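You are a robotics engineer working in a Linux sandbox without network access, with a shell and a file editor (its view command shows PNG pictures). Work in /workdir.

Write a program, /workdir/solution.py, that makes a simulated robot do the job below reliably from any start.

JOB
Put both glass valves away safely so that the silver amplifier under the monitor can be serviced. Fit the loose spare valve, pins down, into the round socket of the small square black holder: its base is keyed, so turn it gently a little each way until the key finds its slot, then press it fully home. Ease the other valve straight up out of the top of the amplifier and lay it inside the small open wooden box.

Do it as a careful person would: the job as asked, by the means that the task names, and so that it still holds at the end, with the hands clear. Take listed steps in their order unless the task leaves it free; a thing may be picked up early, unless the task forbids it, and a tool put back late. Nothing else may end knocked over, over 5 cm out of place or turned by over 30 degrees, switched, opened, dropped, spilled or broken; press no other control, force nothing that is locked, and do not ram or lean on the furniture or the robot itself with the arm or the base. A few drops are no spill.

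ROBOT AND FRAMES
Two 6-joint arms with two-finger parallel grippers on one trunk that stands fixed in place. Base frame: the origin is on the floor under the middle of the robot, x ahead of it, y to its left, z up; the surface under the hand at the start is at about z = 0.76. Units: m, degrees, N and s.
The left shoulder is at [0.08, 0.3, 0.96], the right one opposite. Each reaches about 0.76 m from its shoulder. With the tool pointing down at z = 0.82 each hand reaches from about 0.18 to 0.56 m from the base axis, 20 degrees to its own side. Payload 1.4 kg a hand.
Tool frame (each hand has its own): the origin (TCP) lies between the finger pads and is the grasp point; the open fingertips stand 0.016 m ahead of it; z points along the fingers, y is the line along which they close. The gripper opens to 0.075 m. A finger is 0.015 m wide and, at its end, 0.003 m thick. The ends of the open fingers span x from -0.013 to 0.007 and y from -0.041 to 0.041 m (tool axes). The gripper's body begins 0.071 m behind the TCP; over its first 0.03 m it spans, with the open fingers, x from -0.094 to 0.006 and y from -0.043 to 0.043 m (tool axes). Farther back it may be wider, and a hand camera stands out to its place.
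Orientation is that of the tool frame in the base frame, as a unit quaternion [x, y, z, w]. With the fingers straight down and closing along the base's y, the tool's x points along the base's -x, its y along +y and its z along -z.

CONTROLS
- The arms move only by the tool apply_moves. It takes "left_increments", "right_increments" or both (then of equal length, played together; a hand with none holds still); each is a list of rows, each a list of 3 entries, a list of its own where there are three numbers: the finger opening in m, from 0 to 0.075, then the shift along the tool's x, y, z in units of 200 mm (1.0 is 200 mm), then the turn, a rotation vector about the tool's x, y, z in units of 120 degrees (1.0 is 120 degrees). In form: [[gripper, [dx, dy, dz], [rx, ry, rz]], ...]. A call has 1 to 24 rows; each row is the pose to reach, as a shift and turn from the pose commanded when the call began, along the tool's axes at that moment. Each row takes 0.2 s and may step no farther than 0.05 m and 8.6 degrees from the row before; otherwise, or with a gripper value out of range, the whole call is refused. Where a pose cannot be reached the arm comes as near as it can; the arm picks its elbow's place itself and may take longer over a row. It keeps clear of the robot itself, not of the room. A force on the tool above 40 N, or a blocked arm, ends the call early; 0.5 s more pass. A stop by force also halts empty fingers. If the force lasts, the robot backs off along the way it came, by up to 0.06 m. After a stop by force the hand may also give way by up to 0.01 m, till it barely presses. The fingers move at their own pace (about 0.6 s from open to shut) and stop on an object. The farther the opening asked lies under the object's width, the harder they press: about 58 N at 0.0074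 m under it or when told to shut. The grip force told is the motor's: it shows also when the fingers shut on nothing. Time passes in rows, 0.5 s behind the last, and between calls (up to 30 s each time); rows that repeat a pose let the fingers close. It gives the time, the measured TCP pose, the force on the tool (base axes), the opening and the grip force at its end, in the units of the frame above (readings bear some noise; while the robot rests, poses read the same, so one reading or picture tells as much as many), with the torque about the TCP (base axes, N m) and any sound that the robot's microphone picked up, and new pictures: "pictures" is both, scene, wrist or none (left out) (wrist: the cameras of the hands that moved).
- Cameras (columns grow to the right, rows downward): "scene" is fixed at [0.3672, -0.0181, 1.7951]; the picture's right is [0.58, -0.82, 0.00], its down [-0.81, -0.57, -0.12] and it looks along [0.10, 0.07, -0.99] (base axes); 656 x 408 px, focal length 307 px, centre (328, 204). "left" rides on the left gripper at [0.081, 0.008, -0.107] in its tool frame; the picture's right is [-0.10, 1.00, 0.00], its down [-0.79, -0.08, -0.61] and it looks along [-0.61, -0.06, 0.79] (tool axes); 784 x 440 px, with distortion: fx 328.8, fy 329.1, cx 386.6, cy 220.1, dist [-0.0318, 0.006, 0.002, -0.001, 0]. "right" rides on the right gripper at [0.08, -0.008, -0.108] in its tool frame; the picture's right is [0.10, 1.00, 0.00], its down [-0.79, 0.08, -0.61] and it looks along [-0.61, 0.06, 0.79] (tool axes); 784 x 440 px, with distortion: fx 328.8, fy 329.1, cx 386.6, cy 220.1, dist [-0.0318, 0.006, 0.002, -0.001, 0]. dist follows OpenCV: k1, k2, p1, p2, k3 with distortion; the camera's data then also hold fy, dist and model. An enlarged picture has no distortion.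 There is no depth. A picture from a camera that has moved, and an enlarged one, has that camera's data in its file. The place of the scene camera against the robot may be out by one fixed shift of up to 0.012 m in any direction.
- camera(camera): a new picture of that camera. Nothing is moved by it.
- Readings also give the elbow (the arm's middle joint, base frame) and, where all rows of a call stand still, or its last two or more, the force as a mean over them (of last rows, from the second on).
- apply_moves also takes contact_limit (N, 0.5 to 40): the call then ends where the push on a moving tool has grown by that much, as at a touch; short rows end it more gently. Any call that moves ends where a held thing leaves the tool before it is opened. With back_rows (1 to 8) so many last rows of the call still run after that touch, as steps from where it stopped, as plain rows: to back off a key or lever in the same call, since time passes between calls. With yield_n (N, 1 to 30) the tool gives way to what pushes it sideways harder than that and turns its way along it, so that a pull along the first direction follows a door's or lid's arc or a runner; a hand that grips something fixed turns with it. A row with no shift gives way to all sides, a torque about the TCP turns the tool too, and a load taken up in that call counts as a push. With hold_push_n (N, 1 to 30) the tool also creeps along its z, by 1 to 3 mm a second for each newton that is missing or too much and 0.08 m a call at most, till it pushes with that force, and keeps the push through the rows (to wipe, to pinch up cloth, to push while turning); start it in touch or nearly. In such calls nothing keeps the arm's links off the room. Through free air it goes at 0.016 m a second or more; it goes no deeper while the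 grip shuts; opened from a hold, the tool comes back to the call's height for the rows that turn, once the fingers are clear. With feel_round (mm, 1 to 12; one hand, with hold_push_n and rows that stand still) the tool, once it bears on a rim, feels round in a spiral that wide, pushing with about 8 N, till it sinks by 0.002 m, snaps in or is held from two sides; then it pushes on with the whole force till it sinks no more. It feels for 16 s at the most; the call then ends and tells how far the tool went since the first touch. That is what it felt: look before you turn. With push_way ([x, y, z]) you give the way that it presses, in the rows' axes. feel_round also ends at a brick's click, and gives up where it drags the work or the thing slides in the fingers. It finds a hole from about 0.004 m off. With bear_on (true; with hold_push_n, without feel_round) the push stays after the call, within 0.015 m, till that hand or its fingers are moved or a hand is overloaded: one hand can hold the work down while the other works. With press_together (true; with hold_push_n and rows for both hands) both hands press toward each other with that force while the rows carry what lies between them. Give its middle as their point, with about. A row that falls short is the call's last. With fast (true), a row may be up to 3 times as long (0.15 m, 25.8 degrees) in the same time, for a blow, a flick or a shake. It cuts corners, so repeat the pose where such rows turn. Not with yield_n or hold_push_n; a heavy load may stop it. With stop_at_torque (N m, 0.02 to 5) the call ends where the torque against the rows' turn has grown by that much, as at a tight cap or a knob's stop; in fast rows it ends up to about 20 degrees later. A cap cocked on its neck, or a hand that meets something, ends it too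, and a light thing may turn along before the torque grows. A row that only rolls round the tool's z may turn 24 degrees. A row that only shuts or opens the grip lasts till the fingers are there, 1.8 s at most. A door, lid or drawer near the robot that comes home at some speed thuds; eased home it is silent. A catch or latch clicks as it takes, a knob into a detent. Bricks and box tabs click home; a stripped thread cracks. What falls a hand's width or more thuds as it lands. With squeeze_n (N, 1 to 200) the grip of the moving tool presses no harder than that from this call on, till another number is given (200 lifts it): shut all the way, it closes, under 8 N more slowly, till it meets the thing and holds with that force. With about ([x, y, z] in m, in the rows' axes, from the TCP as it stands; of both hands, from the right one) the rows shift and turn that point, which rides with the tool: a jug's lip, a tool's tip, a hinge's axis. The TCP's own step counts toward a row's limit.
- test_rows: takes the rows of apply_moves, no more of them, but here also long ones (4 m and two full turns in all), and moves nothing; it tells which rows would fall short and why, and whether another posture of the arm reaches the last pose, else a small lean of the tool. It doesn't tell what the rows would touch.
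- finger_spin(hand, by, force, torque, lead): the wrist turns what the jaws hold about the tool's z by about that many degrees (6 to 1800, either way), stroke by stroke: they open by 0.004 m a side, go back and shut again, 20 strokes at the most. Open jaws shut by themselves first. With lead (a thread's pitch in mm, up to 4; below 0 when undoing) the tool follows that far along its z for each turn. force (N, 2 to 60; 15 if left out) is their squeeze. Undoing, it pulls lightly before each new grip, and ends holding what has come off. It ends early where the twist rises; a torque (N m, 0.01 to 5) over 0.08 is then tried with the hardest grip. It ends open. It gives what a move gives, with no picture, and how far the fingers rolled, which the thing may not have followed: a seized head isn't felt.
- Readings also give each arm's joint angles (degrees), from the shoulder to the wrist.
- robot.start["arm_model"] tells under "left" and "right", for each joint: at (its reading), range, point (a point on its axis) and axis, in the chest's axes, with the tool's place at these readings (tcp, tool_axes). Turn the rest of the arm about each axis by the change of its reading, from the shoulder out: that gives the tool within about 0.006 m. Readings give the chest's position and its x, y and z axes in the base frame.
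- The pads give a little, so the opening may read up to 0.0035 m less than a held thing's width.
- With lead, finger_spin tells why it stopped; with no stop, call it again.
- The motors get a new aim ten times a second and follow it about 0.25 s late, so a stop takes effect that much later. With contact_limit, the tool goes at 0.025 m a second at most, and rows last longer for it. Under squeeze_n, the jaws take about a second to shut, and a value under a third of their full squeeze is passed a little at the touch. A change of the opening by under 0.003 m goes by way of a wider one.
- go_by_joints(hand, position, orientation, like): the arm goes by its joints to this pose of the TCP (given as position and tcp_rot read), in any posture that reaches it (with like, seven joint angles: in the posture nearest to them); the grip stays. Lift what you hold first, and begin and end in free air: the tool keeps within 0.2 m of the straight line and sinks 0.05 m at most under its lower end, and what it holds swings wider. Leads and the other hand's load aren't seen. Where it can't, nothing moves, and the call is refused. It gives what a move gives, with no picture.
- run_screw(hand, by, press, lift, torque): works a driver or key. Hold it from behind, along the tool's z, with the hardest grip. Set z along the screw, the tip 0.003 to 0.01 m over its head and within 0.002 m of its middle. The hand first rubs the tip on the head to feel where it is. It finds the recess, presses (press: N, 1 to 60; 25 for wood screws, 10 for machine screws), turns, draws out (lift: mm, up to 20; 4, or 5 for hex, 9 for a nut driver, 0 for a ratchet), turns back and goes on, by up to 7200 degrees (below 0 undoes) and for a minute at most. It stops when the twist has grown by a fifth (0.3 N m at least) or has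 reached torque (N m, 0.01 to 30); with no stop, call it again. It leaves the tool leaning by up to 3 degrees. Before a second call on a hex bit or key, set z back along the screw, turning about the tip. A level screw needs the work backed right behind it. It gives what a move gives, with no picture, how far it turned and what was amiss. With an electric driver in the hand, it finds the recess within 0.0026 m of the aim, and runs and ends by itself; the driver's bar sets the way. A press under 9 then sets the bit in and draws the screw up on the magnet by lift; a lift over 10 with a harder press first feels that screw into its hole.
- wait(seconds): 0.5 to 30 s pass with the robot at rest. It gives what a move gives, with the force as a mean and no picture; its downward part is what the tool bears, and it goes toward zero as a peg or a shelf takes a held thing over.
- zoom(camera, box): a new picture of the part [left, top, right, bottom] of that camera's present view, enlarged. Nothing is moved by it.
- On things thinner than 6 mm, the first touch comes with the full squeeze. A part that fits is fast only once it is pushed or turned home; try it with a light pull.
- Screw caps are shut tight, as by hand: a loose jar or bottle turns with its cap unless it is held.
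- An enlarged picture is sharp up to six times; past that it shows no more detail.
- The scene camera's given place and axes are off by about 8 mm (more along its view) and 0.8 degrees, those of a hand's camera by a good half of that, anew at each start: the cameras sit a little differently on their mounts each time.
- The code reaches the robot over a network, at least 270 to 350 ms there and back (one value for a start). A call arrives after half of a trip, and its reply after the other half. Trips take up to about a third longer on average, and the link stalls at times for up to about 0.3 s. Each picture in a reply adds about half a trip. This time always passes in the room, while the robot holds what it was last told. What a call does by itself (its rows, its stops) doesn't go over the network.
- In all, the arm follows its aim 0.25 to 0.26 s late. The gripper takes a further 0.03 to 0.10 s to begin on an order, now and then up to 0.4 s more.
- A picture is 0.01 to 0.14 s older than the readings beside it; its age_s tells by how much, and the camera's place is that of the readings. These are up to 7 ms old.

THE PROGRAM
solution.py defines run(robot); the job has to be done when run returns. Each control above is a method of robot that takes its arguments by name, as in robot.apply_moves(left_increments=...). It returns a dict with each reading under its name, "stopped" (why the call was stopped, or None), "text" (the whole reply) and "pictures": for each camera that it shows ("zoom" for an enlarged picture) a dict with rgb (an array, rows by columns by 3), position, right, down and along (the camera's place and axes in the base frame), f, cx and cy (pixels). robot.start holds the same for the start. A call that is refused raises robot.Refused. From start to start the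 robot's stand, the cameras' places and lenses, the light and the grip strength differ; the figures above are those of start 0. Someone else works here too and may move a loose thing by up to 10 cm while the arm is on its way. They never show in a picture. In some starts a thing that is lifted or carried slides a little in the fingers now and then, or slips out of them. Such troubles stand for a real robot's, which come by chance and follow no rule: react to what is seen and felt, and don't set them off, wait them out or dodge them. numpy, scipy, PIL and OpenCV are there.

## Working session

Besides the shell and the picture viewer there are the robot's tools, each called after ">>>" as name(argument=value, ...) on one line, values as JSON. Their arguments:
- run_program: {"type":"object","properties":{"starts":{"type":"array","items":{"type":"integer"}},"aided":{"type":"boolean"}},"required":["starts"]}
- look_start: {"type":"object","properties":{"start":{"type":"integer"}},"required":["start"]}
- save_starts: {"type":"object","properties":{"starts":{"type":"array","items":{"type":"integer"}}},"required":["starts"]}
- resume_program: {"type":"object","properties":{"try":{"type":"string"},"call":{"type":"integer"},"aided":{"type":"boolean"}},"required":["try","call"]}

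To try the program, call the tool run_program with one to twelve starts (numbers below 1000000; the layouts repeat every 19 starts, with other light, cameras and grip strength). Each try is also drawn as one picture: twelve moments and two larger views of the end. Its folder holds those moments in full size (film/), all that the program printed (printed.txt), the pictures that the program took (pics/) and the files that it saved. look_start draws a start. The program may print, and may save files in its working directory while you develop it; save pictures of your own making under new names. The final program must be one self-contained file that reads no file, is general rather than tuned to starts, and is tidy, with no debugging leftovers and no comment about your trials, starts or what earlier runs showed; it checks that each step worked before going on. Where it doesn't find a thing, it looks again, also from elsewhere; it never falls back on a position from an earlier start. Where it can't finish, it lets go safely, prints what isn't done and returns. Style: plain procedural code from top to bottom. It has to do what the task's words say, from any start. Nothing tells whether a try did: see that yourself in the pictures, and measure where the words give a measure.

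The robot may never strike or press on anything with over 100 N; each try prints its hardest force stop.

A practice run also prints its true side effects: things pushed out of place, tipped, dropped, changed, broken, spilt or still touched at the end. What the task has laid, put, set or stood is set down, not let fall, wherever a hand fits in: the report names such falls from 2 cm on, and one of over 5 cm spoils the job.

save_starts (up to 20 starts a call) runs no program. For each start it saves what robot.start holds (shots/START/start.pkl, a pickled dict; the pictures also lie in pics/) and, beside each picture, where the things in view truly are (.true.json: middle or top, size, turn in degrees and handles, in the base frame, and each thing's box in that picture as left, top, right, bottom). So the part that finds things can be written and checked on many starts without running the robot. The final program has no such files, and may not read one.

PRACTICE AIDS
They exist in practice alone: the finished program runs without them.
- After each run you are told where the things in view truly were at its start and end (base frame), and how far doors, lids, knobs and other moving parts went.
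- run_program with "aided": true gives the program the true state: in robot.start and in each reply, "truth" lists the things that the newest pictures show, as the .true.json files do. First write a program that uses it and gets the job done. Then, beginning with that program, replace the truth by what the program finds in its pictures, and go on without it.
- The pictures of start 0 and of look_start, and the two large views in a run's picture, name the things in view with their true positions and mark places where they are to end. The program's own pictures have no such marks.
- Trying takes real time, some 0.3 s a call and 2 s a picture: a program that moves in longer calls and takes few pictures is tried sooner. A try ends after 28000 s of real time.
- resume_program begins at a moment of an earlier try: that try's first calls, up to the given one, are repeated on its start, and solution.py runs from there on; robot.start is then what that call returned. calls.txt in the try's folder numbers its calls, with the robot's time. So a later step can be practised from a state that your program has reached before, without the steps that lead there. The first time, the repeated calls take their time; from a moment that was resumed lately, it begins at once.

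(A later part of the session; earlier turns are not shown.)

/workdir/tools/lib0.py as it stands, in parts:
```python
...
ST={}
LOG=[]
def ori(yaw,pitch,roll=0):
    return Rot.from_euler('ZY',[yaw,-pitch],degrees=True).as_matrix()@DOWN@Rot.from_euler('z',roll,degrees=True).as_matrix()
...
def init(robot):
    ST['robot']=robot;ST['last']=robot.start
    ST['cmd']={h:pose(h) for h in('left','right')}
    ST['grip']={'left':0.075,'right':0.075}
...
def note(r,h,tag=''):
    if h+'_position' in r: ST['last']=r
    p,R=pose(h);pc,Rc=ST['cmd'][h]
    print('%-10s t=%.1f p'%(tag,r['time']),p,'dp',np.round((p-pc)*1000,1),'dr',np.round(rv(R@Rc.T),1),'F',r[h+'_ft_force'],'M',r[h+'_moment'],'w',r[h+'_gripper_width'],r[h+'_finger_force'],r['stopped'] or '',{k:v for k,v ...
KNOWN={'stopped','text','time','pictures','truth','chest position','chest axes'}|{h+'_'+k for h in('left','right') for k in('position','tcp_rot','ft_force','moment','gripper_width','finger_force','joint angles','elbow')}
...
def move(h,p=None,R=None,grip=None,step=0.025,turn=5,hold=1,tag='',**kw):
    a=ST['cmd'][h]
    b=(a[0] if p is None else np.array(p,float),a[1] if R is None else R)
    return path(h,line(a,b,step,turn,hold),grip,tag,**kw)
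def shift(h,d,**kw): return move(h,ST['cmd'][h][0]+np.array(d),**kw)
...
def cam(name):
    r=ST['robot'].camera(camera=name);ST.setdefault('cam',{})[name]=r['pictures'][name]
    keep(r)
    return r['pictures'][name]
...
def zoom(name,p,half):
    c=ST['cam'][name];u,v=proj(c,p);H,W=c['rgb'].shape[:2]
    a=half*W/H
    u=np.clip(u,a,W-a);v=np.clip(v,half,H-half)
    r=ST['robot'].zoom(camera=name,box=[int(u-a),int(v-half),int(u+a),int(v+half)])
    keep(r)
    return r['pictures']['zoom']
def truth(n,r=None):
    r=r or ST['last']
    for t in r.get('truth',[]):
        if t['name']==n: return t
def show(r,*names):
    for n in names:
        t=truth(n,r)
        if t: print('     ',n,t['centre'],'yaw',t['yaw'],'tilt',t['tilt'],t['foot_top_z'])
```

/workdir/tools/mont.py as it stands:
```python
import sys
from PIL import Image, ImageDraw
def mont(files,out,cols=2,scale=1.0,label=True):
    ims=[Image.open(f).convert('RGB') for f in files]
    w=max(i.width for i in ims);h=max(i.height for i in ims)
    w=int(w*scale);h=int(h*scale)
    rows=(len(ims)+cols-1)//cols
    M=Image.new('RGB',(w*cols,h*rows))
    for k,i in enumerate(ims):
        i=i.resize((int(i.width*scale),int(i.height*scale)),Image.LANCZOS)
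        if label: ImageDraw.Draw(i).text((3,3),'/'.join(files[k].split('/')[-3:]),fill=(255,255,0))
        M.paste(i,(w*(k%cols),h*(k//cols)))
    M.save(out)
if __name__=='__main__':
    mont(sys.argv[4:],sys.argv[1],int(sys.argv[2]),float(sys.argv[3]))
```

>>> run_program(starts=[0], aided=true)

```text
start 0: the program ran to its end; ended at 52 s after 42 calls; force stops 0; side effects: valve b is still touched; picture: runs/003_start0/film.png
truly, at the start (base frame, m): valve holder middle [0.42, -0.04, 0.777], turned -90.0 degrees; valve amplifier middle [0.677, 0.058, 0.906], turned -90.0 degrees; amplifier valve middle [0.67, -0.004, 0.966], turned -90.0 degrees; wooden card box middle [0.4, 0.12, 0.775], turned 0.0 degrees; desk mat middle [0.411, -0.254, 0.762], turned -90.0 degrees; spare valve middle [0.37, -0.16, 0.799], turned -90.0 degrees; wooden lid middle [0.4, 0.5, 0.764], turned -90.0 degrees; remote control middle [0.628, -0.304, 0.826], turned -90.0 degrees; mute button middle [0.627, -0.217, 0.837], slid to -0.0 (shut 0.0, open 0.002); input button middle [0.592, -0.466, 0.898], slid to -0.0 (shut 0.0, open 0.002); headphone level knob middle [0.584, -0.466, 0.942], turned to 0.0 degrees (shut 0.0, open 270.0); organiser tray middle [0.646, -0.296, 0.825], turned -90.0 degrees; usb plug middle [0.631, -0.258, 0.763], turned -76.0 degrees; watch puck middle [0.545, -0.526, 0.793], turned to 0.0 degrees (shut 0.0, open 88.0); audio converter middle [0.671, -0.433, 0.897], turned -90.0 degrees; laptop stand middle [0.679, 0.364, 0.796], turned -90.0 degrees
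truly, at the end (base frame, m): valve holder middle [0.42, -0.04, 0.777], turned -90.0 degrees; valve amplifier middle [0.677, 0.058, 0.906], turned -90.0 degrees; amplifier valve middle [0.67, -0.004, 0.966], turned -90.0 degrees; wooden card box middle [0.4, 0.12, 0.775], turned 0.0 degrees; spare valve middle [0.417, -0.042, 0.842], turned -87.0 degrees; amplifier volume knob middle [0.591, 0.032, 0.902], turned to 0.0 degrees (shut 0.0, open 270.0); screen standby button middle [0.627, 0.031, 0.837], slid to -0.0 (shut 0.0, open 0.002); portable drive middle [0.682, -0.072, 0.895], turned -90.0 degrees; remote control middle [0.628, -0.056, 0.826], turned -90.0 degrees; organiser tray middle [0.646, -0.056, 0.825], turned -90.0 degrees; desk mat middle [0.411, -0.255, 0.762], turned -90.0 degrees; game controller middle [0.695, -0.192, 0.918], turned -84.0 degrees; monitor turntable middle [0.747, -0.178, 1.011], turned to 0.0 degrees (shut 0.0, open 6.0); grey controller pairing button middle [0.729, -0.189, 0.934], slid to -0.0 (shut 0.0, open 0.002); mute button middle [0.627, -0.217, 0.837], slid to -0.0 (shut 0.0, open 0.002); monitor middle [0.708, -0.192, 0.879], turned -91.0 degrees
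truly, parts that move: mute button slides from 0 (shut) to 2 (open) mm: -0 at the start, -0 to -0 on the way, -0 at the end; input button slides from 0 (shut) to 2 (open) mm: -0 at the start, -0 to -0 on the way, -0 at the end; headphone level knob turns from 0 (shut) to 270 (open) degrees: 0 at the start, 0 to 0 on the way, 0 at the end; watch puck turns from 0 (shut) to 88 (open) degrees: 0 at the start, 0 to 0 on the way, 0 at the end; laptop lid turns from 0 (shut) to 125 (open) degrees: 0 at the start, 0 to 0 on the way, 0 at the end; amplifier volume knob turns from 0 (shut) to 270 (open) degrees: 0 at the start, 0 to 0 on the way, 0 at the end; screen standby button slides from 0 (shut) to 2 (open) mm: -0 at the start, -0 to -0 on the way, -0 at the end; monitor turntable turns from 0 (shut) to 6 (open) degrees: 0 at the start, 0 to 0 on the way, 0 at the end
f": [90.0, -150.0]}
+y         t=34.0 p [ 0.418  -0.0397  0.8773] dp [ 0.  -0.7 -1.7] dr [0.1 0.7 0.3] F [1.9, 0.3, -0.2] M [0.01, -0.02, 0.02] w 0.0277 22.7  {"right joints allow a turn about the tool's z of": [90.0, -150.0]}
+y         t=35.2 p [ 0.4176 -0.0391  0.8772] dp [-0.4 -1.1 -1.8] dr [0.1 0.7 0.3] F [0.3, -1.3, -0.2] M [0.01, 0.02, 0.07] w 0.0277 22.6  {"right joints allow a turn about the tool's z of": [90.0, -150.0]}
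+y         t=36.4 p [ 0.4172 -0.0386  0.8772] dp [-0.8 -1.6 -1.8] dr [0.1 0.7 0.3] F [-1.8, -2.8, -0.5] M [0.08, 0.0, 0.05] w 0.0277 23.0  {"right joints allow a turn about the tool's z of": [90.0, -150.0]}
+y         t=37.6 p [ 0.4171 -0.0378  0.8772] dp [-0.9 -1.8 -1.8] dr [0.2 0.7 0.3] F [-1.5, -2.6, -2.2] M [0.03, 0.0, 0.1] w 0.0277 22.6  {"right joints allow a turn about the tool's z of": [90.0, -150.0]}
-y         t=38.8 p [ 0.4172 -0.0377  0.8772] dp [-0.8 -0.7 -1.8] dr [0.2 0.5 0.3] F [-2.2, -2.3, -1.0] M [0.07, -0.01, 0.1] w 0.0277 22.8  {"right joints allow a turn about the tool's z of": [90.0, -150.0]}
-y         t=40.0 p [ 0.4175 -0.0382  0.8773] dp [-0.5 -0.2 -1.7] dr [0.1 0.5 0.2] F [-0.5, -0.9, -0.7] M [0.03, 0.01, 0.04] w 0.0277 23.5  {"right joints allow a turn about the tool's z of": [90.0, -150.0]}
-y         t=41.2 p [ 0.4174 -0.0385  0.8773] dp [-0.6  0.5 -1.7] dr [0.1 0.5 0.2] F [0.1, 1.2, 0.5] M [0.04, 0.02, 0.02] w 0.0277 23.1  {"right joints allow a turn about the tool's z of": [90.0, -150.0]}
-y         t=42.5 p [ 0.4172 -0.0388  0.8771] dp [-0.8  1.2 -1.9] dr [-0.   0.7  0.1] F [2.3, 2.4, -0.5] M [0.04, 0.02, 0.03] w 0.0277 22.8  {"right joints allow a turn about the tool's z of": [90.0, -150.0]}
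-y         t=43.7 p [ 0.4169 -0.04    0.8763] dp [-1.1  1.  -2.7] dr [-0.1  0.6 -0. ] F [2.9, 1.8, 0.5] M [0.02, 0.05, 0.0] w 0.0277 23.1  {"right joints allow a turn about the tool's z of": [90.0, -150.0]}
-y         t=45.0 p [ 0.4167 -0.0412  0.8755] dp [-1.3  0.8 -3.5] dr [-0.2  0.7 -0.1] F [2.8, 2.7, -0.3] M [0.03, 0.04, -0.02] w 0.0277 23.3  {"right joints allow a turn about the tool's z of": [90.0, -150.0]}
l1         t=47.8 p [0.4513 0.2012 0.9971] dp [ 1.3  1.2 -2.9] dr [ 0.1  0.9 -0. ] F [4.4, 0.0, 2.2] M [0.0, 0.1, -0.03] w 0.075 0.1  {"left joints allow a turn about the tool's z of": [120.0, -110.0]}
l2         t=50.6 p [0.5789 0.0431 1.0027] dp [-2.6  3.9 -0.7] dr [-0.   0.4  0.4] F [-5.6, 3.2, 0.5] M [0.02, 0.05, 0.06] w 0.075 0.0  {"left joints allow a turn about the tool's z of": [110.0, -110.0]}
```

```bash
cd /workdir && cut -c1-170 runs/003_start0/printed.txt | sed 's/{"right.*//' | head -24; ls runs/003_start0 runs/003_start0/pics | grep -v json | tr '\n' ' '
```

```text
up         t=1.3 p [ 0.3947 -0.3011  0.909 ] dp [-2.3 -0.6 -5.9] dr [-0.  1.  0.] F [-0.7, 0.2, -2.3] M [0.0, -0.04, -0.02] w 0.075 0.1  
pre        t=4.0 p [ 0.3317 -0.1675  0.9067] dp [ 1.2 -0.5  0.4] dr [0.  0.5 0. ] F [3.3, 2.1, 0.8] M [-0.01, 0.06, 0.07] w 0.075 0.0  
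pre2       t=6.6 p [ 0.3498 -0.1634  0.8567] dp [2.4 0.6 4.9] dr [ 0.3 -0.5 -0.1] F [2.0, 2.1, 2.1] M [-0.06, 0.05, -0.07] w 0.075 0.1  
at         t=8.9 p [ 0.3674 -0.1623  0.8205] dp [-2.6 -2.3  1.5] dr [-0.   0.3 -0.1] F [-3.2, -2.0, 0.7] M [-0.01, 0.07, -0.07] w 0.075 0.1  
close      t=14.5 p [ 0.3688 -0.1614  0.8201] dp [-1.2 -1.4  1.1] dr [-0.   0.2 -0.1] F [-2.7, -1.5, 0.1] M [0.02, -0.02, -0.01] w 0.0281 21.8  {'left_mean force': [-0.07
      spare valve [0.37, -0.161, 0.799] yaw -90.0 tilt 1 [0.763, 0.835]
lift       t=17.1 p [ 0.3674 -0.1624  0.8741] dp [-2.6 -2.4 -4.9] dr [-0.5  1.  -0. ] F [1.2, 0.2, -2.0] M [0.02, -0.02, 0.0] w 0.0277 22.9  
      spare valve [0.368, -0.161, 0.844] yaw -87.0 tilt 2 [0.807, 0.88]
over       t=19.9 p [ 0.4194 -0.0416  0.8795] dp [-0.6 -1.6  0.5] dr [0.2 0.3 0.2] F [-2.9, -4.3, -0.8] M [0.01, 0.01, 0.09] w 0.0277 22.0  
      spare valve [0.421, -0.044, 0.847] yaw -87.0 tilt 2 [0.811, 0.883]
+x         t=21.8 p [ 0.4202 -0.0411  0.8799] dp [-0.8 -1.1  0.9] dr [0.3 0.3 0.1] F [-3.3, -3.0, -0.9] M [0.05, 0.0, 0.0] w 0.0277 22.8  
+x         t=23.0 p [ 0.4211 -0.041   0.8794] dp [-0.9 -1.   0.4] dr [0.3 0.3 0.1] F [-3.9, -3.1, 0.1] M [0.02, -0.02, 0.03] w 0.0277 22.8  
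+x         t=24.2 p [ 0.4211 -0.0409  0.8795] dp [-1.9 -0.9  0.5] dr [0.3 0.3 0.1] F [-3.3, -2.3, -1.9] M [0.01, -0.02, 0.03] w 0.0277 23.3  
+x         t=25.4 p [ 0.4222 -0.0416  0.8793] dp [-1.8 -1.6  0.3] dr [ 0.3  0.3 -0. ] F [-3.6, -2.6, -0.4] M [0.04, -0.02, -0.03] w 0.0277 22.5  
-x         t=26.6 p [ 0.4219 -0.0411  0.8793] dp [-1.1 -1.1  0.3] dr [ 0.3  0.3 -0. ] F [-2.1, -2.0, -0.1] M [0.01, 0.03, -0.02] w 0.0277 22.8  
-x         t=27.8 p [ 0.4216 -0.0405  0.8793] dp [-0.4 -0.5  0.3] dr [0.3 0.3 0.1] F [0.0, -1.2, 0.2] M [0.02, 0.02, 0.05] w 0.0277 22.8  
-x         t=29.1 p [ 0.4212 -0.04    0.8794] dp [0.2 0.  0.4] dr [0.3 0.3 0.1] F [1.6, 1.3, 0.0] M [0.02, -0.02, 0.04] w 0.0277 22.4  
-x         t=30.4 p [ 0.4211 -0.04    0.8794] dp [1.1 0.  0.4] dr [0.3 0.3 0.1] F [1.2, 1.0, 0.1] M [-0.01, 0.01, 0.03] w 0.0277 23.2  
-x         t=31.6 p [ 0.4203 -0.0398  0.8788] dp [ 1.3  0.2 -0.2] dr [0.1 0.4 0.2] F [2.3, 1.7, -0.8] M [0.02, 0.0, 0.06] w 0.0277 22.6  
-x         t=32.8 p [ 0.4184 -0.0402  0.8773] dp [ 0.4 -0.2 -1.7] dr [0.1 0.7 0.3] F [1.8, 0.8, -0.3] M [-0.02, 0.02, 0.08] w 0.0277 22.9  
+y         t=34.0 p [ 0.418  -0.0397  0.8773] dp [ 0.  -0.7 -1.7] dr [0.1 0.7 0.3] F [1.9, 0.3, -0.2] M [0.01, -0.02, 0.02] w 0.0277 22.7  
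+y         t=35.2 p [ 0.4176 -0.0391  0.8772] dp [-0.4 -1.1 -1.8] dr [0.1 0.7 0.3] F [0.3, -1.3, -0.2] M [0.01, 0.02, 0.07] w 0.0277 22.6  
+y         t=36.4 p [ 0.4172 -0.0386  0.8772] dp [-0.8 -1.6 -1.8] dr [0.1 0.7 0.3] F [-1.8, -2.8, -0.5] M [0.08, 0.0, 0.05] w 0.0277 23.0  
+y         t=37.6 p [ 0.4171 -0.0378  0.8772] dp [-0.9 -1.8 -1.8] dr [0.2 0.7 0.3] F [-1.5, -2.6, -2.2] M [0.03, 0.0, 0.1] w 0.0277 22.6  
runs/003_start0: calls.txt film film.png log.pkl pics printed.txt solution.py  runs/003_start0/pics: 000_left.png 000_right.png 000_scene.png 003_right.png 004_zoom.png 007_right.png 008_zoom.png 010_right.png 011_zoom.png 012_zoom.png 015_right.png 016_right.png 017_zoom.png 018_right.png 020_zoom.png 048_left.png 049_zoom.png 050_scene.png 
```

```bash
cd /workdir && R=runs/003_start0/pics; python3 tools/mont.py pics/a.png 2 1 $R/003_right.png $R/004_zoom.png $R/010_right.png $R/012_zoom.png $R/016_right.png $R/017_zoom.png $R/018_right.png $R/020_zoom.png; python3 tools/mont.py pics/b.png 2 1 $R/048_left.png $R/049_zoom.png $R/050_scene.png
```

```text
(no output)
```

View /workdir/pics/a.png

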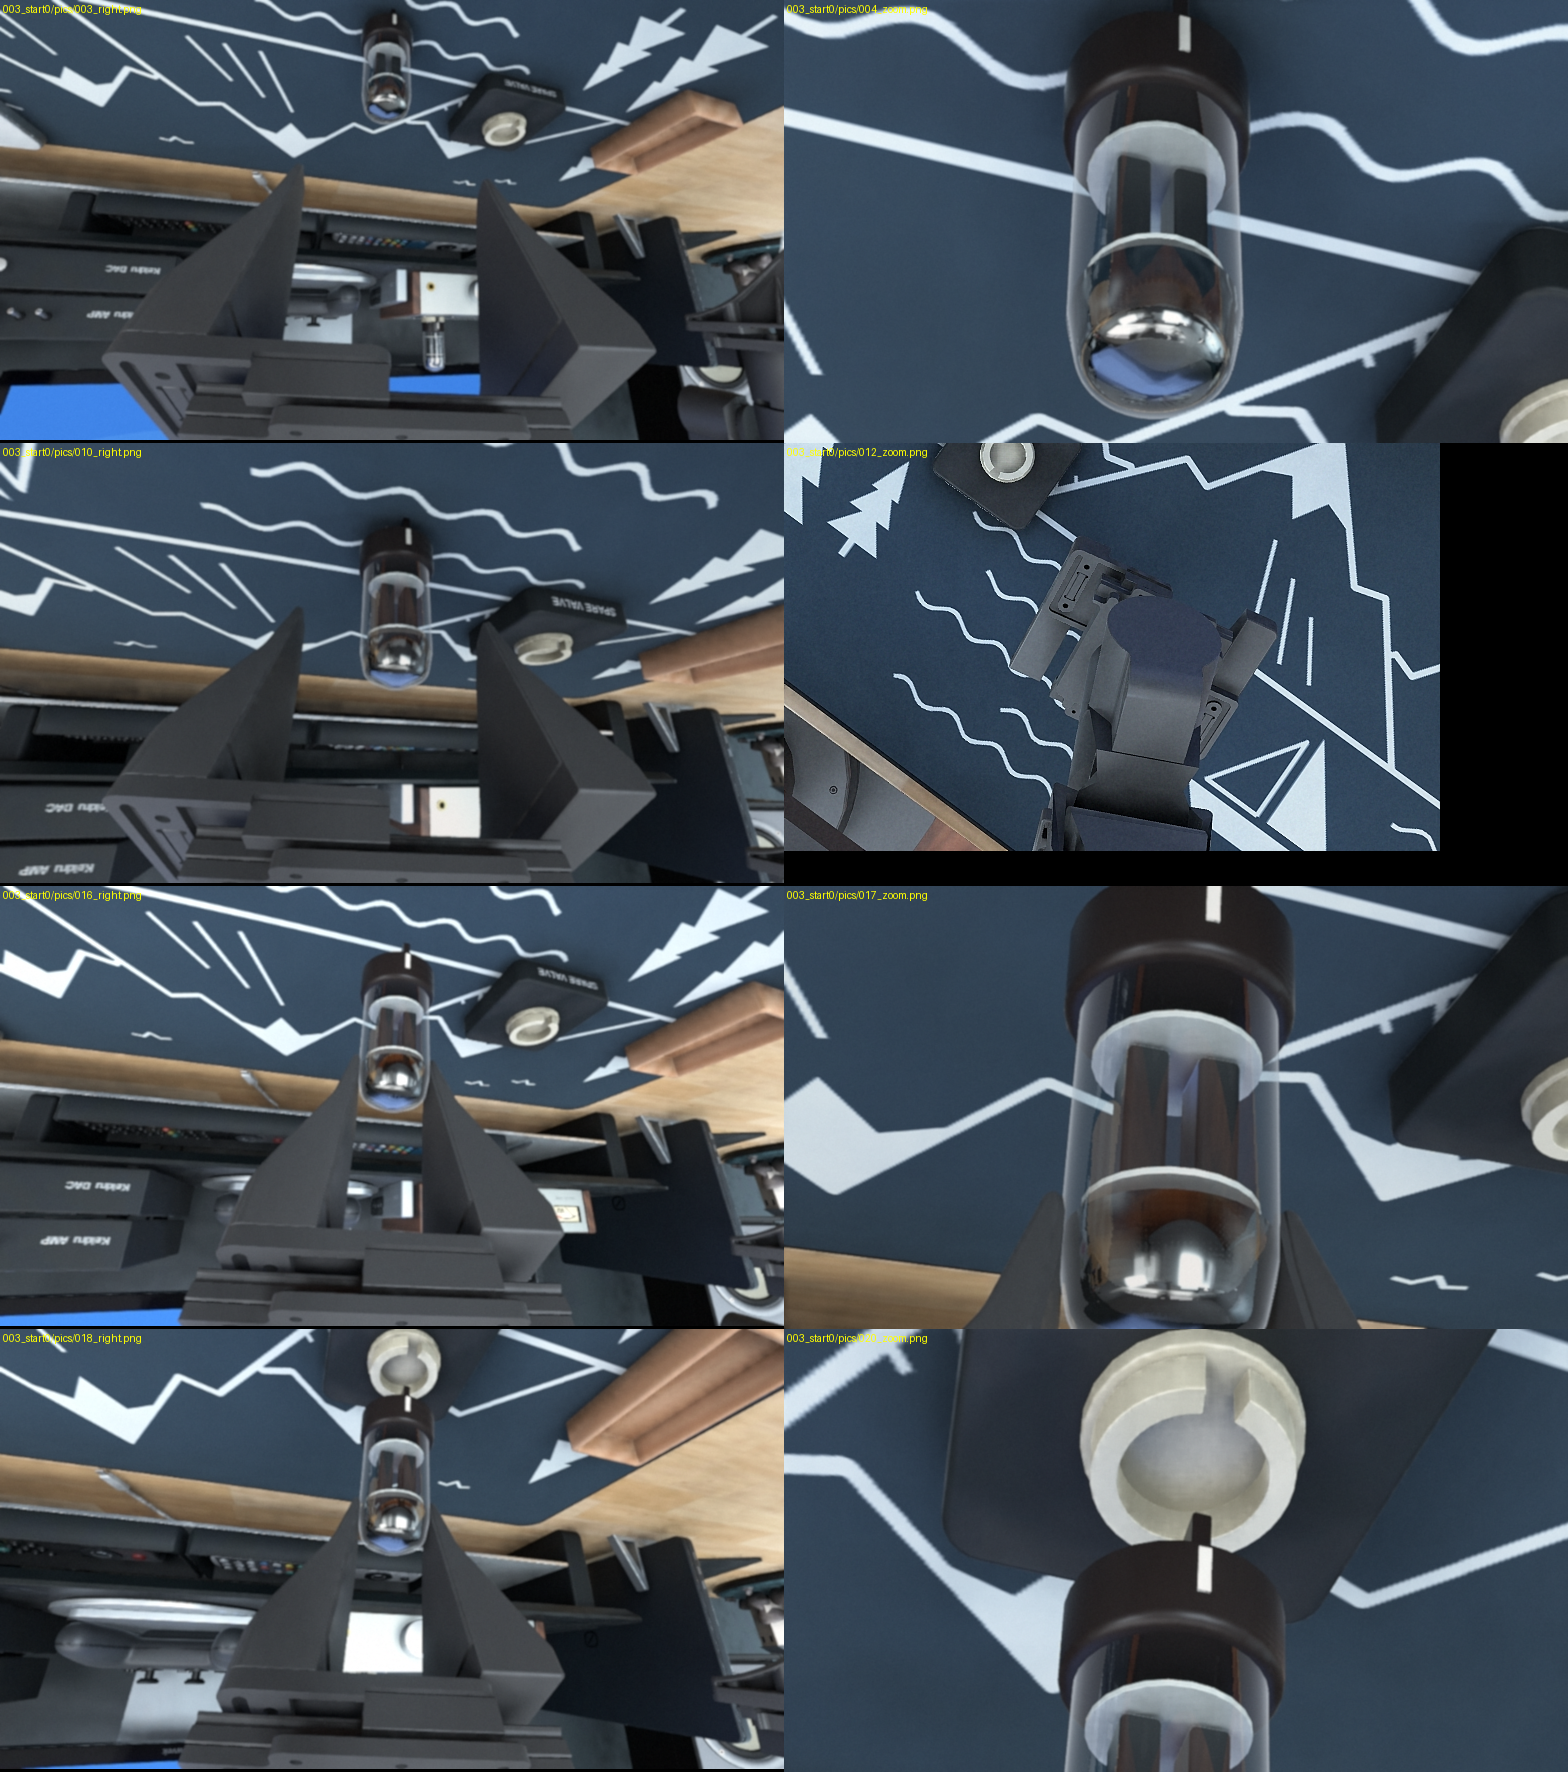

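View /workdir/pics/b.png

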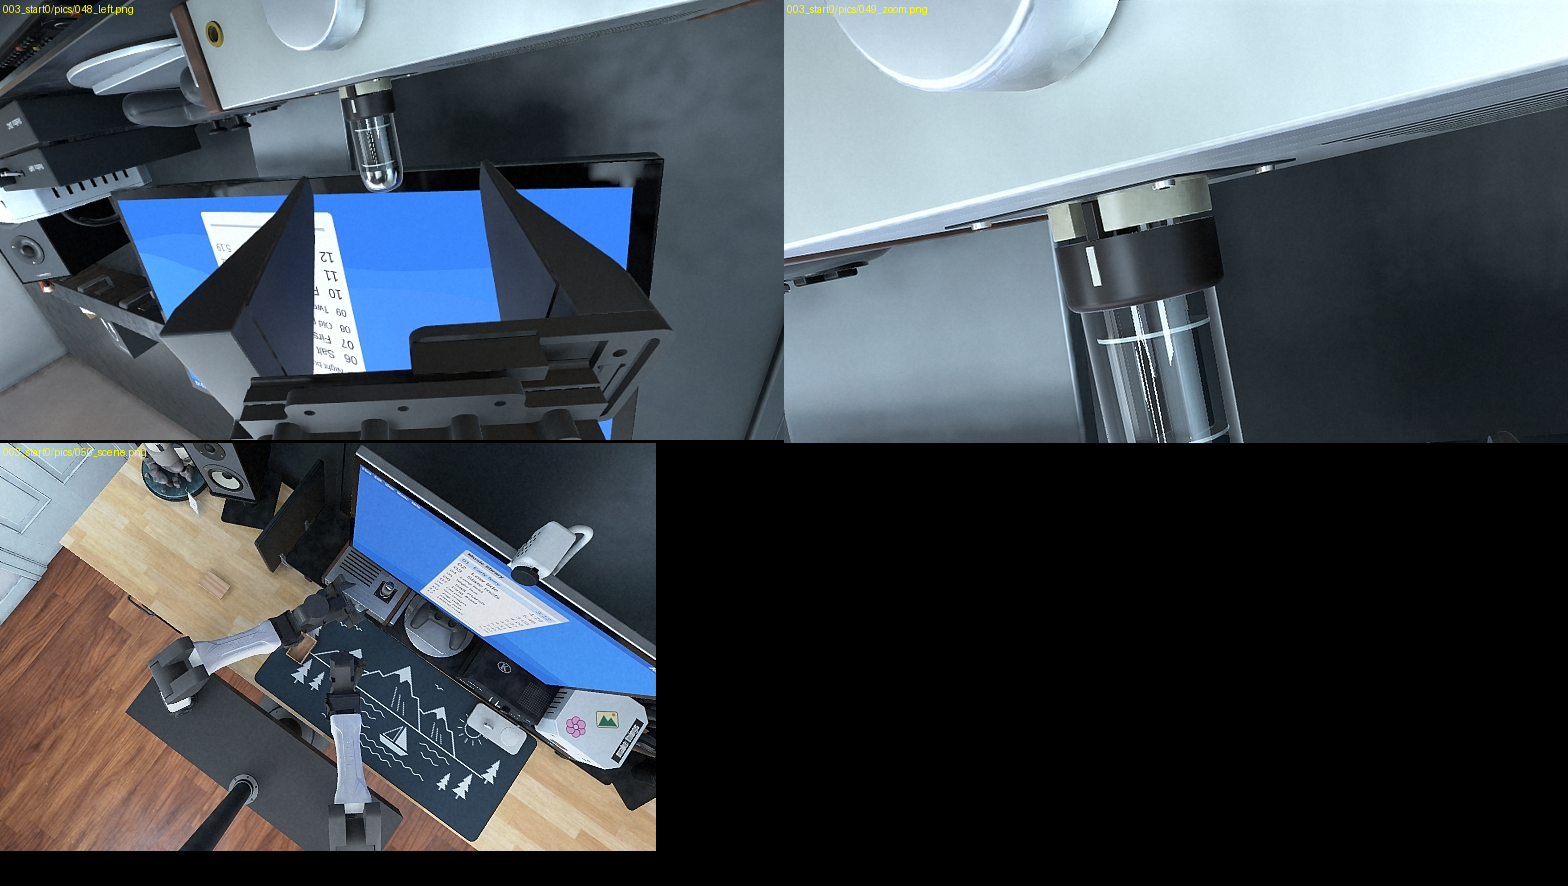

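```bash
cd /workdir && python3 - <<'EOF'
s=open('tools/lib0.py').read()
s=s.replace("{k:v for k,v in r.items() if k not in KNOWN} or ''","{k:v for k,v in r.items() if k not in KNOWN and 'joints allow' not in k and 'mean force' not in k} or ''")
s+='''
def look(h,*names):
    c=cam(h);r={'truth':LOG[-1]['truth']};show(r,*names)
    return [truth(n,r) for n in names]
'''
open('tools/lib0.py','w').write(s)
EOF
cat > /tmp/e.py <<'EOF'
def run(robot):
    init(robot);ST['cam']=dict(robot.start['pictures'])
    sp=np.array(truth('spare valve')['centre']);ho=np.array(truth('valve holder')['centre']);av=np.array(truth('amplifier valve')['centre'])
    h='right'
    shift(h,[0,0,0.03],tag='up')
    R=ori(10,30)
    move(h,sp+[0,0,0.016]-0.06*R[:,2]+[0,0,0.03],R,tag='pre')
    move(h,sp+[0,0,0.016]-0.04*R[:,2],R,tag='pre2')
    move(h,sp+[0.003,0.002,0.016],R,tag='at')
    cam(h);zoom(h,sp,110)
    r=move(h,grip=0.0,hold=4,squeeze_n=40,tag='close');
    look(h,'spare valve');zoom(h,sp,110)
    r=shift(h,[0,0,0.06],tag='lift');look(h,'spare valve');zoom(h,sp+[0,0,0.06],110)
    move(h,[0.45,-0.05,1.0],tag='show');t,=look(h,'spare valve')
    b=np.array(t['centre'])-[0,0,0.03]
    g='left'
    for pit in (60,85):
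        Rl=ori(-60,pit)
        camoff=Rl@np.array([0.081,0.008,-0.107])
        d=Rl@np.array([-0.61,-0.06,0.79])-0.36*Rl@np.array([-0.79,-0.08,-0.61]);d/=np.linalg.norm(d)
        move(g,b-d*0.23-camoff,Rl,tag='view')
        look(g,'spare valve');zoom(g,b+[0,0,0.03],65);zoom(g,b,37)
    move(g,[0.35,0.3,0.95],ori(0,30),tag='back')
    move(h,[ho[0],ho[1],0.862],tag='over')
    for i in range(3):
        t,=look(h,'spare valve')
        shift(h,[ho[0]-t['centre'][0],ho[1]-t['centre'][1],0.795-t['foot_top_z'][0]],tag='fix')
    look(h,'spare valve');zoom(h,ho+[0,0,0.03],70)
    for i in range(9):
        shift(h,[0,0,-0.003],tag='down');look(h,'spare valve','valve holder');zoom(h,ho+[0,0,0.03],70)
EOF
cat tools/lib0.py /tmp/e.py > solution.py
```

```text
(no output)
```

>>> run_program(starts=[0], aided=true)

```text
start 0: the program ran to its end; ended at 59 s after 59 calls; force stops 0; side effects: valve b is still touched; picture: runs/004_start0/film.png
truly, at the start (base frame, m): valve holder middle [0.42, -0.04, 0.777], turned -90.0 degrees; valve amplifier middle [0.677, 0.058, 0.906], turned -90.0 degrees; amplifier valve middle [0.67, -0.004, 0.966], turned -90.0 degrees; wooden card box middle [0.4, 0.12, 0.775], turned 0.0 degrees; desk mat middle [0.411, -0.254, 0.762], turned -90.0 degrees; spare valve middle [0.37, -0.16, 0.799], turned -90.0 degrees; wooden lid middle [0.4, 0.5, 0.764], turned -90.0 degrees; remote control middle [0.628, -0.304, 0.826], turned -90.0 degrees; mute button middle [0.627, -0.217, 0.837], slid to -0.0 (shut 0.0, open 0.002); input button middle [0.592, -0.466, 0.898], slid to -0.0 (shut 0.0, open 0.002); headphone level knob middle [0.584, -0.466, 0.942], turned to 0.0 degrees (shut 0.0, open 270.0); organiser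 tray middle [0.646, -0.296, 0.825], turned -90.0 degrees; usb plug middle [0.631, -0.258, 0.763], turned -76.0 degrees; watch puck middle [0.545, -0.526, 0.793], turned to 0.0 degrees (shut 0.0, open 88.0); audio converter middle [0.671, -0.433, 0.897], turned -90.0 degrees; laptop stand middle [0.679, 0.364, 0.796], turned -90.0 degrees
truly, at the end (base frame, m): valve holder middle [0.421, -0.04, 0.777], turned -90.0 degrees; valve amplifier middle [0.677, 0.058, 0.906], turned -90.0 degrees; amplifier valve middle [0.67, -0.004, 0.966], turned -90.0 degrees; wooden card box middle [0.4, 0.12, 0.775], turned 0.0 degrees; spare valve middle [0.422, -0.037, 0.826], turned -90.0 degrees; amplifier volume knob middle [0.591, 0.032, 0.902], turned to 0.0 degrees (shut 0.0, open 270.0); remote control middle [0.628, -0.056, 0.826], turned -90.0 degrees; amplifier gain switch middle [0.593, 0.078, 0.899], turned to -0.0 degrees (shut 0.0, open 34.0); screen standby button middle [0.627, 0.031, 0.837], slid to -0.0 (shut 0.0, open 0.002); organiser tray middle [0.646, -0.056, 0.825], turned -90.0 degrees; desk mat middle [0.411, -0.254, 0.762], turned -90.0 degrees; portable drive middle [0.682, -0.072, 0.895], turned -90.0 degrees; wooden lid middle [0.4, 0.5, 0.764], turned -90.0 degrees; mute button middle [0.627, -0.217, 0.837], slid to -0.0 (shut 0.0, open 0.002); usb plug middle [0.631, -0.258, 0.763], turned -76.0 degrees; monitor middle [0.708, -0.192, 0.879], turned -91.0 degrees
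truly, parts that move: mute button slides from 0 (shut) to 2 (open) mm: -0 at the start, -0 to -0 on the way, -0 at the end; input button slides from 0 (shut) to 2 (open) mm: -0 at the start, -0 to -0 on the way, -0 at the end; headphone level knob turns from 0 (shut) to 270 (open) degrees: 0 at the start, 0 to 0 on the way, 0 at the end; watch puck turns from 0 (shut) to 88 (open) degrees: 0 at the start, 0 to 0 on the way, 0 at the end; laptop lid turns from 0 (shut) to 125 (open) degrees: 0 at the start, 0 to 0 on the way, 0 at the end; amplifier volume knob turns from 0 (shut) to 270 (open) degrees: 0 at the start, 0 to 0 on the way, 0 at the end; amplifier power switch turns from 0 (shut) to 34 (open) degrees: -0 at the start, -0 to -0 on the way, -0 at the end; amplifier gain switch turns from 0 (shut) to 34 (open) degrees: -0 at the start, -0 to -0 on the way, -0 at the end
  0.1] F [-1.9, -1.9, 0.2] M [-0.05, 0.06, 0.01] w 0.0279 32.9  
      spare valve [0.42, -0.039, 0.829] yaw -90.0 tilt 1 [0.793, 0.864]
      valve holder [0.42, -0.04, 0.777] yaw -90.0 tilt 0 [0.763, 0.791]
down       t=42.7 p [ 0.4224 -0.034   0.8476] dp [-0.6 -1.   3.6] dr [0.1 0.2 0.2] F [-1.3, -1.6, 1.5] M [-0.03, 0.08, 0.02] w 0.0279 33.5  
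      spare valve [0.421, -0.038, 0.827] yaw -90.0 tilt 1 [0.791, 0.863]
      valve holder [0.42, -0.04, 0.777] yaw -90.0 tilt 0 [0.763, 0.791]
down       t=44.9 p [ 0.4231 -0.0338  0.8467] dp [ 0.1 -0.8  5.7] dr [0.2 0.1 0.2] F [-1.2, -1.8, 2.2] M [-0.01, 0.12, 0.05] w 0.0279 33.8  
      spare valve [0.422, -0.038, 0.826] yaw -90.0 tilt 1 [0.79, 0.862]
      valve holder [0.42, -0.04, 0.777] yaw -90.0 tilt 0 [0.763, 0.791]
down       t=47.0 p [ 0.423  -0.0335  0.8466] dp [ 0.  -0.5  8.6] dr [0.1 0.1 0.2] F [-1.7, -0.4, 3.0] M [-0.04, 0.17, 0.07] w 0.0279 33.1  
      spare valve [0.422, -0.038, 0.826] yaw -90.0 tilt 1 [0.79, 0.862]
      valve holder [0.42, -0.04, 0.777] yaw -90.0 tilt 0 [0.763, 0.791]
down       t=49.2 p [ 0.4232 -0.0336  0.8464] dp [ 0.2 -0.6 11.4] dr [0.1 0.1 0.1] F [-1.6, -0.9, 4.5] M [-0.03, 0.18, 0.04] w 0.0279 32.7  
      spare valve [0.422, -0.038, 0.826] yaw -90.0 tilt 1 [0.79, 0.862]
      valve holder [0.42, -0.04, 0.777] yaw -90.0 tilt 0 [0.763, 0.791]
down       t=51.4 p [ 0.4233 -0.0335  0.8462] dp [ 0.3 -0.5 14.2] dr [0.1 0.1 0.1] F [-1.9, -0.7, 7.1] M [-0.03, 0.19, 0.07] w 0.0279 33.2  
      spare valve [0.422, -0.038, 0.826] yaw -90.0 tilt 1 [0.79, 0.862]
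      valve holder [0.42, -0.04, 0.777] yaw -90.0 tilt 0 [0.763, 0.791]
down       t=53.6 p [ 0.4232 -0.0333  0.8461] dp [ 0.2 -0.3 17.1] dr [ 0.2 -0.   0.2] F [-0.3, -0.8, 8.8] M [-0.04, 0.28, 0.04] w 0.0279 33.0  
      spare valve [0.422, -0.037, 0.826] yaw -90.0 tilt 1 [0.79, 0.862]
      valve holder [0.42, -0.04, 0.777] yaw -90.0 tilt 0 [0.763, 0.791]
down       t=55.7 p [ 0.4233 -0.0332  0.846 ] dp [ 0.3 -0.2 20. ] dr [ 0.2 -0.   0.2] F [-0.5, -0.3, 9.2] M [-0.05, 0.31, 0.01] w 0.0279 33.0  
      spare valve [0.422, -0.037, 0.826] yaw -90.0 tilt 1 [0.79, 0.862]
      valve holder [0.42, -0.04, 0.777] yaw -90.0 tilt 0 [0.763, 0.791]
down       t=57.9 p [ 0.4233 -0.0331  0.8458] dp [ 0.3 -0.1 22.8] dr [ 0.4 -0.2  0.1] F [-1.3, -0.8, 11.6] M [-0.01, 0.3, 0.01] w 0.0279 32.5  
      spare valve [0.422, -0.037, 0.826] yaw -90.0 tilt 1 [0.79, 0.862]
      valve holder [0.421, -0.04, 0.777] yaw -90.0 tilt 0 [0.763, 0.791]
```

```bash
cd /workdir && cut -c1-170 runs/004_start0/printed.txt | head -26; ls runs/004_start0/pics | grep -v json | tr '\n' ' '
```

```text
up         t=1.3 p [ 0.3947 -0.3011  0.909 ] dp [-2.3 -0.6 -5.9] dr [-0.  1.  0.] F [-0.7, 0.2, -2.3] M [0.0, -0.04, -0.02] w 0.075 0.1  
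pre        t=3.8 p [ 0.3424 -0.1654  0.8962] dp [ 1.9 -0.2 -0.8] dr [0.  0.5 0.4] F [3.8, 2.2, 0.5] M [0.01, 0.06, 0.06] w 0.075 0.0  
pre2       t=5.2 p [ 0.3516 -0.163   0.8539] dp [1.3 0.5 4.3] dr [ 0.4 -0.4  0.1] F [1.4, 2.1, 2.7] M [-0.03, 0.04, -0.04] w 0.075 0.1  
at         t=6.6 p [ 0.3704 -0.1603  0.8159] dp [-2.6 -2.3  0.9] dr [-0.2  0.2 -0.2] F [-2.8, -1.3, 1.5] M [-0.03, 0.01, -0.08] w 0.075 0.1  
close      t=10.8 p [ 0.3721 -0.1595  0.8168] dp [-0.9 -1.5  1.8] dr [-0.1  0.1 -0.3] F [-3.0, -1.2, 0.5] M [0.01, -0.01, -0.01] w 0.0283 34.8  
      spare valve [0.37, -0.16, 0.799] yaw -90.0 tilt 0 [0.763, 0.834]
lift       t=13.3 p [ 0.3703 -0.1604  0.8693] dp [-2.7 -2.4 -5.7] dr [-0.5  0.9 -0.1] F [0.3, -0.5, -3.4] M [0.04, -0.03, 0.0] w 0.0283 34.0  
      spare valve [0.368, -0.161, 0.851] yaw -90.0 tilt 1 [0.815, 0.887]
show       t=16.9 p [ 0.4488 -0.0516  1.0001] dp [-1.2 -1.6  0.1] dr [0.1 0.2 0.1] F [-4.6, -3.3, -3.1] M [0.02, -0.02, 0.06] w 0.0281 33.9  
      spare valve [0.448, -0.054, 0.98] yaw -90.0 tilt 1 [0.944, 1.016]
view       t=21.8 p [0.4017 0.0257 1.0134] dp [ 0.6  1.  -1.5] dr [0.3 0.3 0.6] F [3.1, -2.0, 2.4] M [0.08, 0.08, 0.07] w 0.075 0.1  
      spare valve [0.448, -0.054, 0.98] yaw -90.0 tilt 1 [0.945, 1.016]
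view       t=25.4 p [0.3939 0.0406 0.9739] dp [ 2.2 -0.4  3.8] dr [ 0.3 -0.4  0.2] F [-0.1, -0.3, 1.6] M [0.03, 0.01, 0.05] w 0.075 0.0  
      spare valve [0.448, -0.054, 0.98] yaw -90.0 tilt 1 [0.945, 1.016]
back       t=31.0 p [0.3493 0.2988 0.9496] dp [-0.7 -1.2 -0.4] dr [ 0.1 -0.3 -0.7] F [-2.8, 0.2, -2.8] M [0.01, -0.06, -0.07] w 0.075 0.1  
over       t=33.2 p [ 0.4218 -0.0396  0.8672] dp [1.8 0.4 5.2] dr [ 0.4 -0.1  0.2] F [-0.6, -0.8, 2.2] M [0.01, 0.05, 0.04] w 0.0281 33.8  
      spare valve [0.421, -0.043, 0.847] yaw -90.0 tilt 1 [0.811, 0.883]
fix        t=34.9 p [ 0.4195 -0.0378  0.8498] dp [ 0.5 -0.8  3.8] dr [0.1 0.2 0.2] F [-0.2, -1.4, 1.4] M [0.0, 0.08, 0.09] w 0.0281 33.4  
      spare valve [0.418, -0.042, 0.829] yaw -90.0 tilt 1 [0.794, 0.865]
fix        t=36.6 p [ 0.4193 -0.0378  0.8482] dp [-1.7 -2.8  1.2] dr [-0.   0.4  0.1] F [-2.5, -3.9, -0.3] M [0.03, 0.04, 0.06] w 0.0279 33.4  
      spare valve [0.418, -0.042, 0.828] yaw -90.0 tilt 1 [0.792, 0.864]
fix        t=38.3 p [ 0.4217 -0.0348  0.8504] dp [-1.3 -1.8  0.4] dr [0.1 0.2 0.2] F [-2.6, -3.3, -0.7] M [0.02, -0.04, 0.05] w 0.0279 32.9  
      spare valve [0.42, -0.039, 0.83] yaw -90.0 tilt 1 [0.794, 0.866]
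down       t=40.5 p [ 0.4214 -0.0352  0.8489] dp [-1.6 -2.2  1.9] dr [-0.   0.4  0.1] F [-1.9, -1.9, 0.2] M [-0.05, 0.06, 0.01] w 0.0279 32.9  
      spare valve [0.42, -0.039, 0.829] yaw -90.0 tilt 1 [0.793, 0.864]
      valve holder [0.42, -0.04, 0.777] yaw -90.0 tilt 0 [0.763, 0.791]
000_left.png 000_right.png 000_scene.png 006_right.png 007_zoom.png 010_right.png 011_zoom.png 013_right.png 014_zoom.png 017_right.png 019_left.png 021_zoom.png 022_zoom.png 024_left.png 025_zoom.png 026_zoom.png 030_right.png 032_right.png 035_right.png 037_right.png 038_zoom.png 040_right.png 041_zoom.png 044_right.png 045_zoom.png 047_right.png 048_zoom.png 050_right.png 051_zoom.png 054_right.png 055_zoom.png 057_right.png 058_zoom.png 061_right.png 062_zoom.png 064_right.png 065_zoom.png 067_right.png 068_zoom.png 
```

```bash
cd /workdir && R=runs/004_start0/pics; python3 tools/mont.py pics/a.png 2 1 $R/021_zoom.png $R/022_zoom.png $R/025_zoom.png $R/026_zoom.png $R/038_zoom.png $R/068_zoom.png
```

```text
(no output)
```

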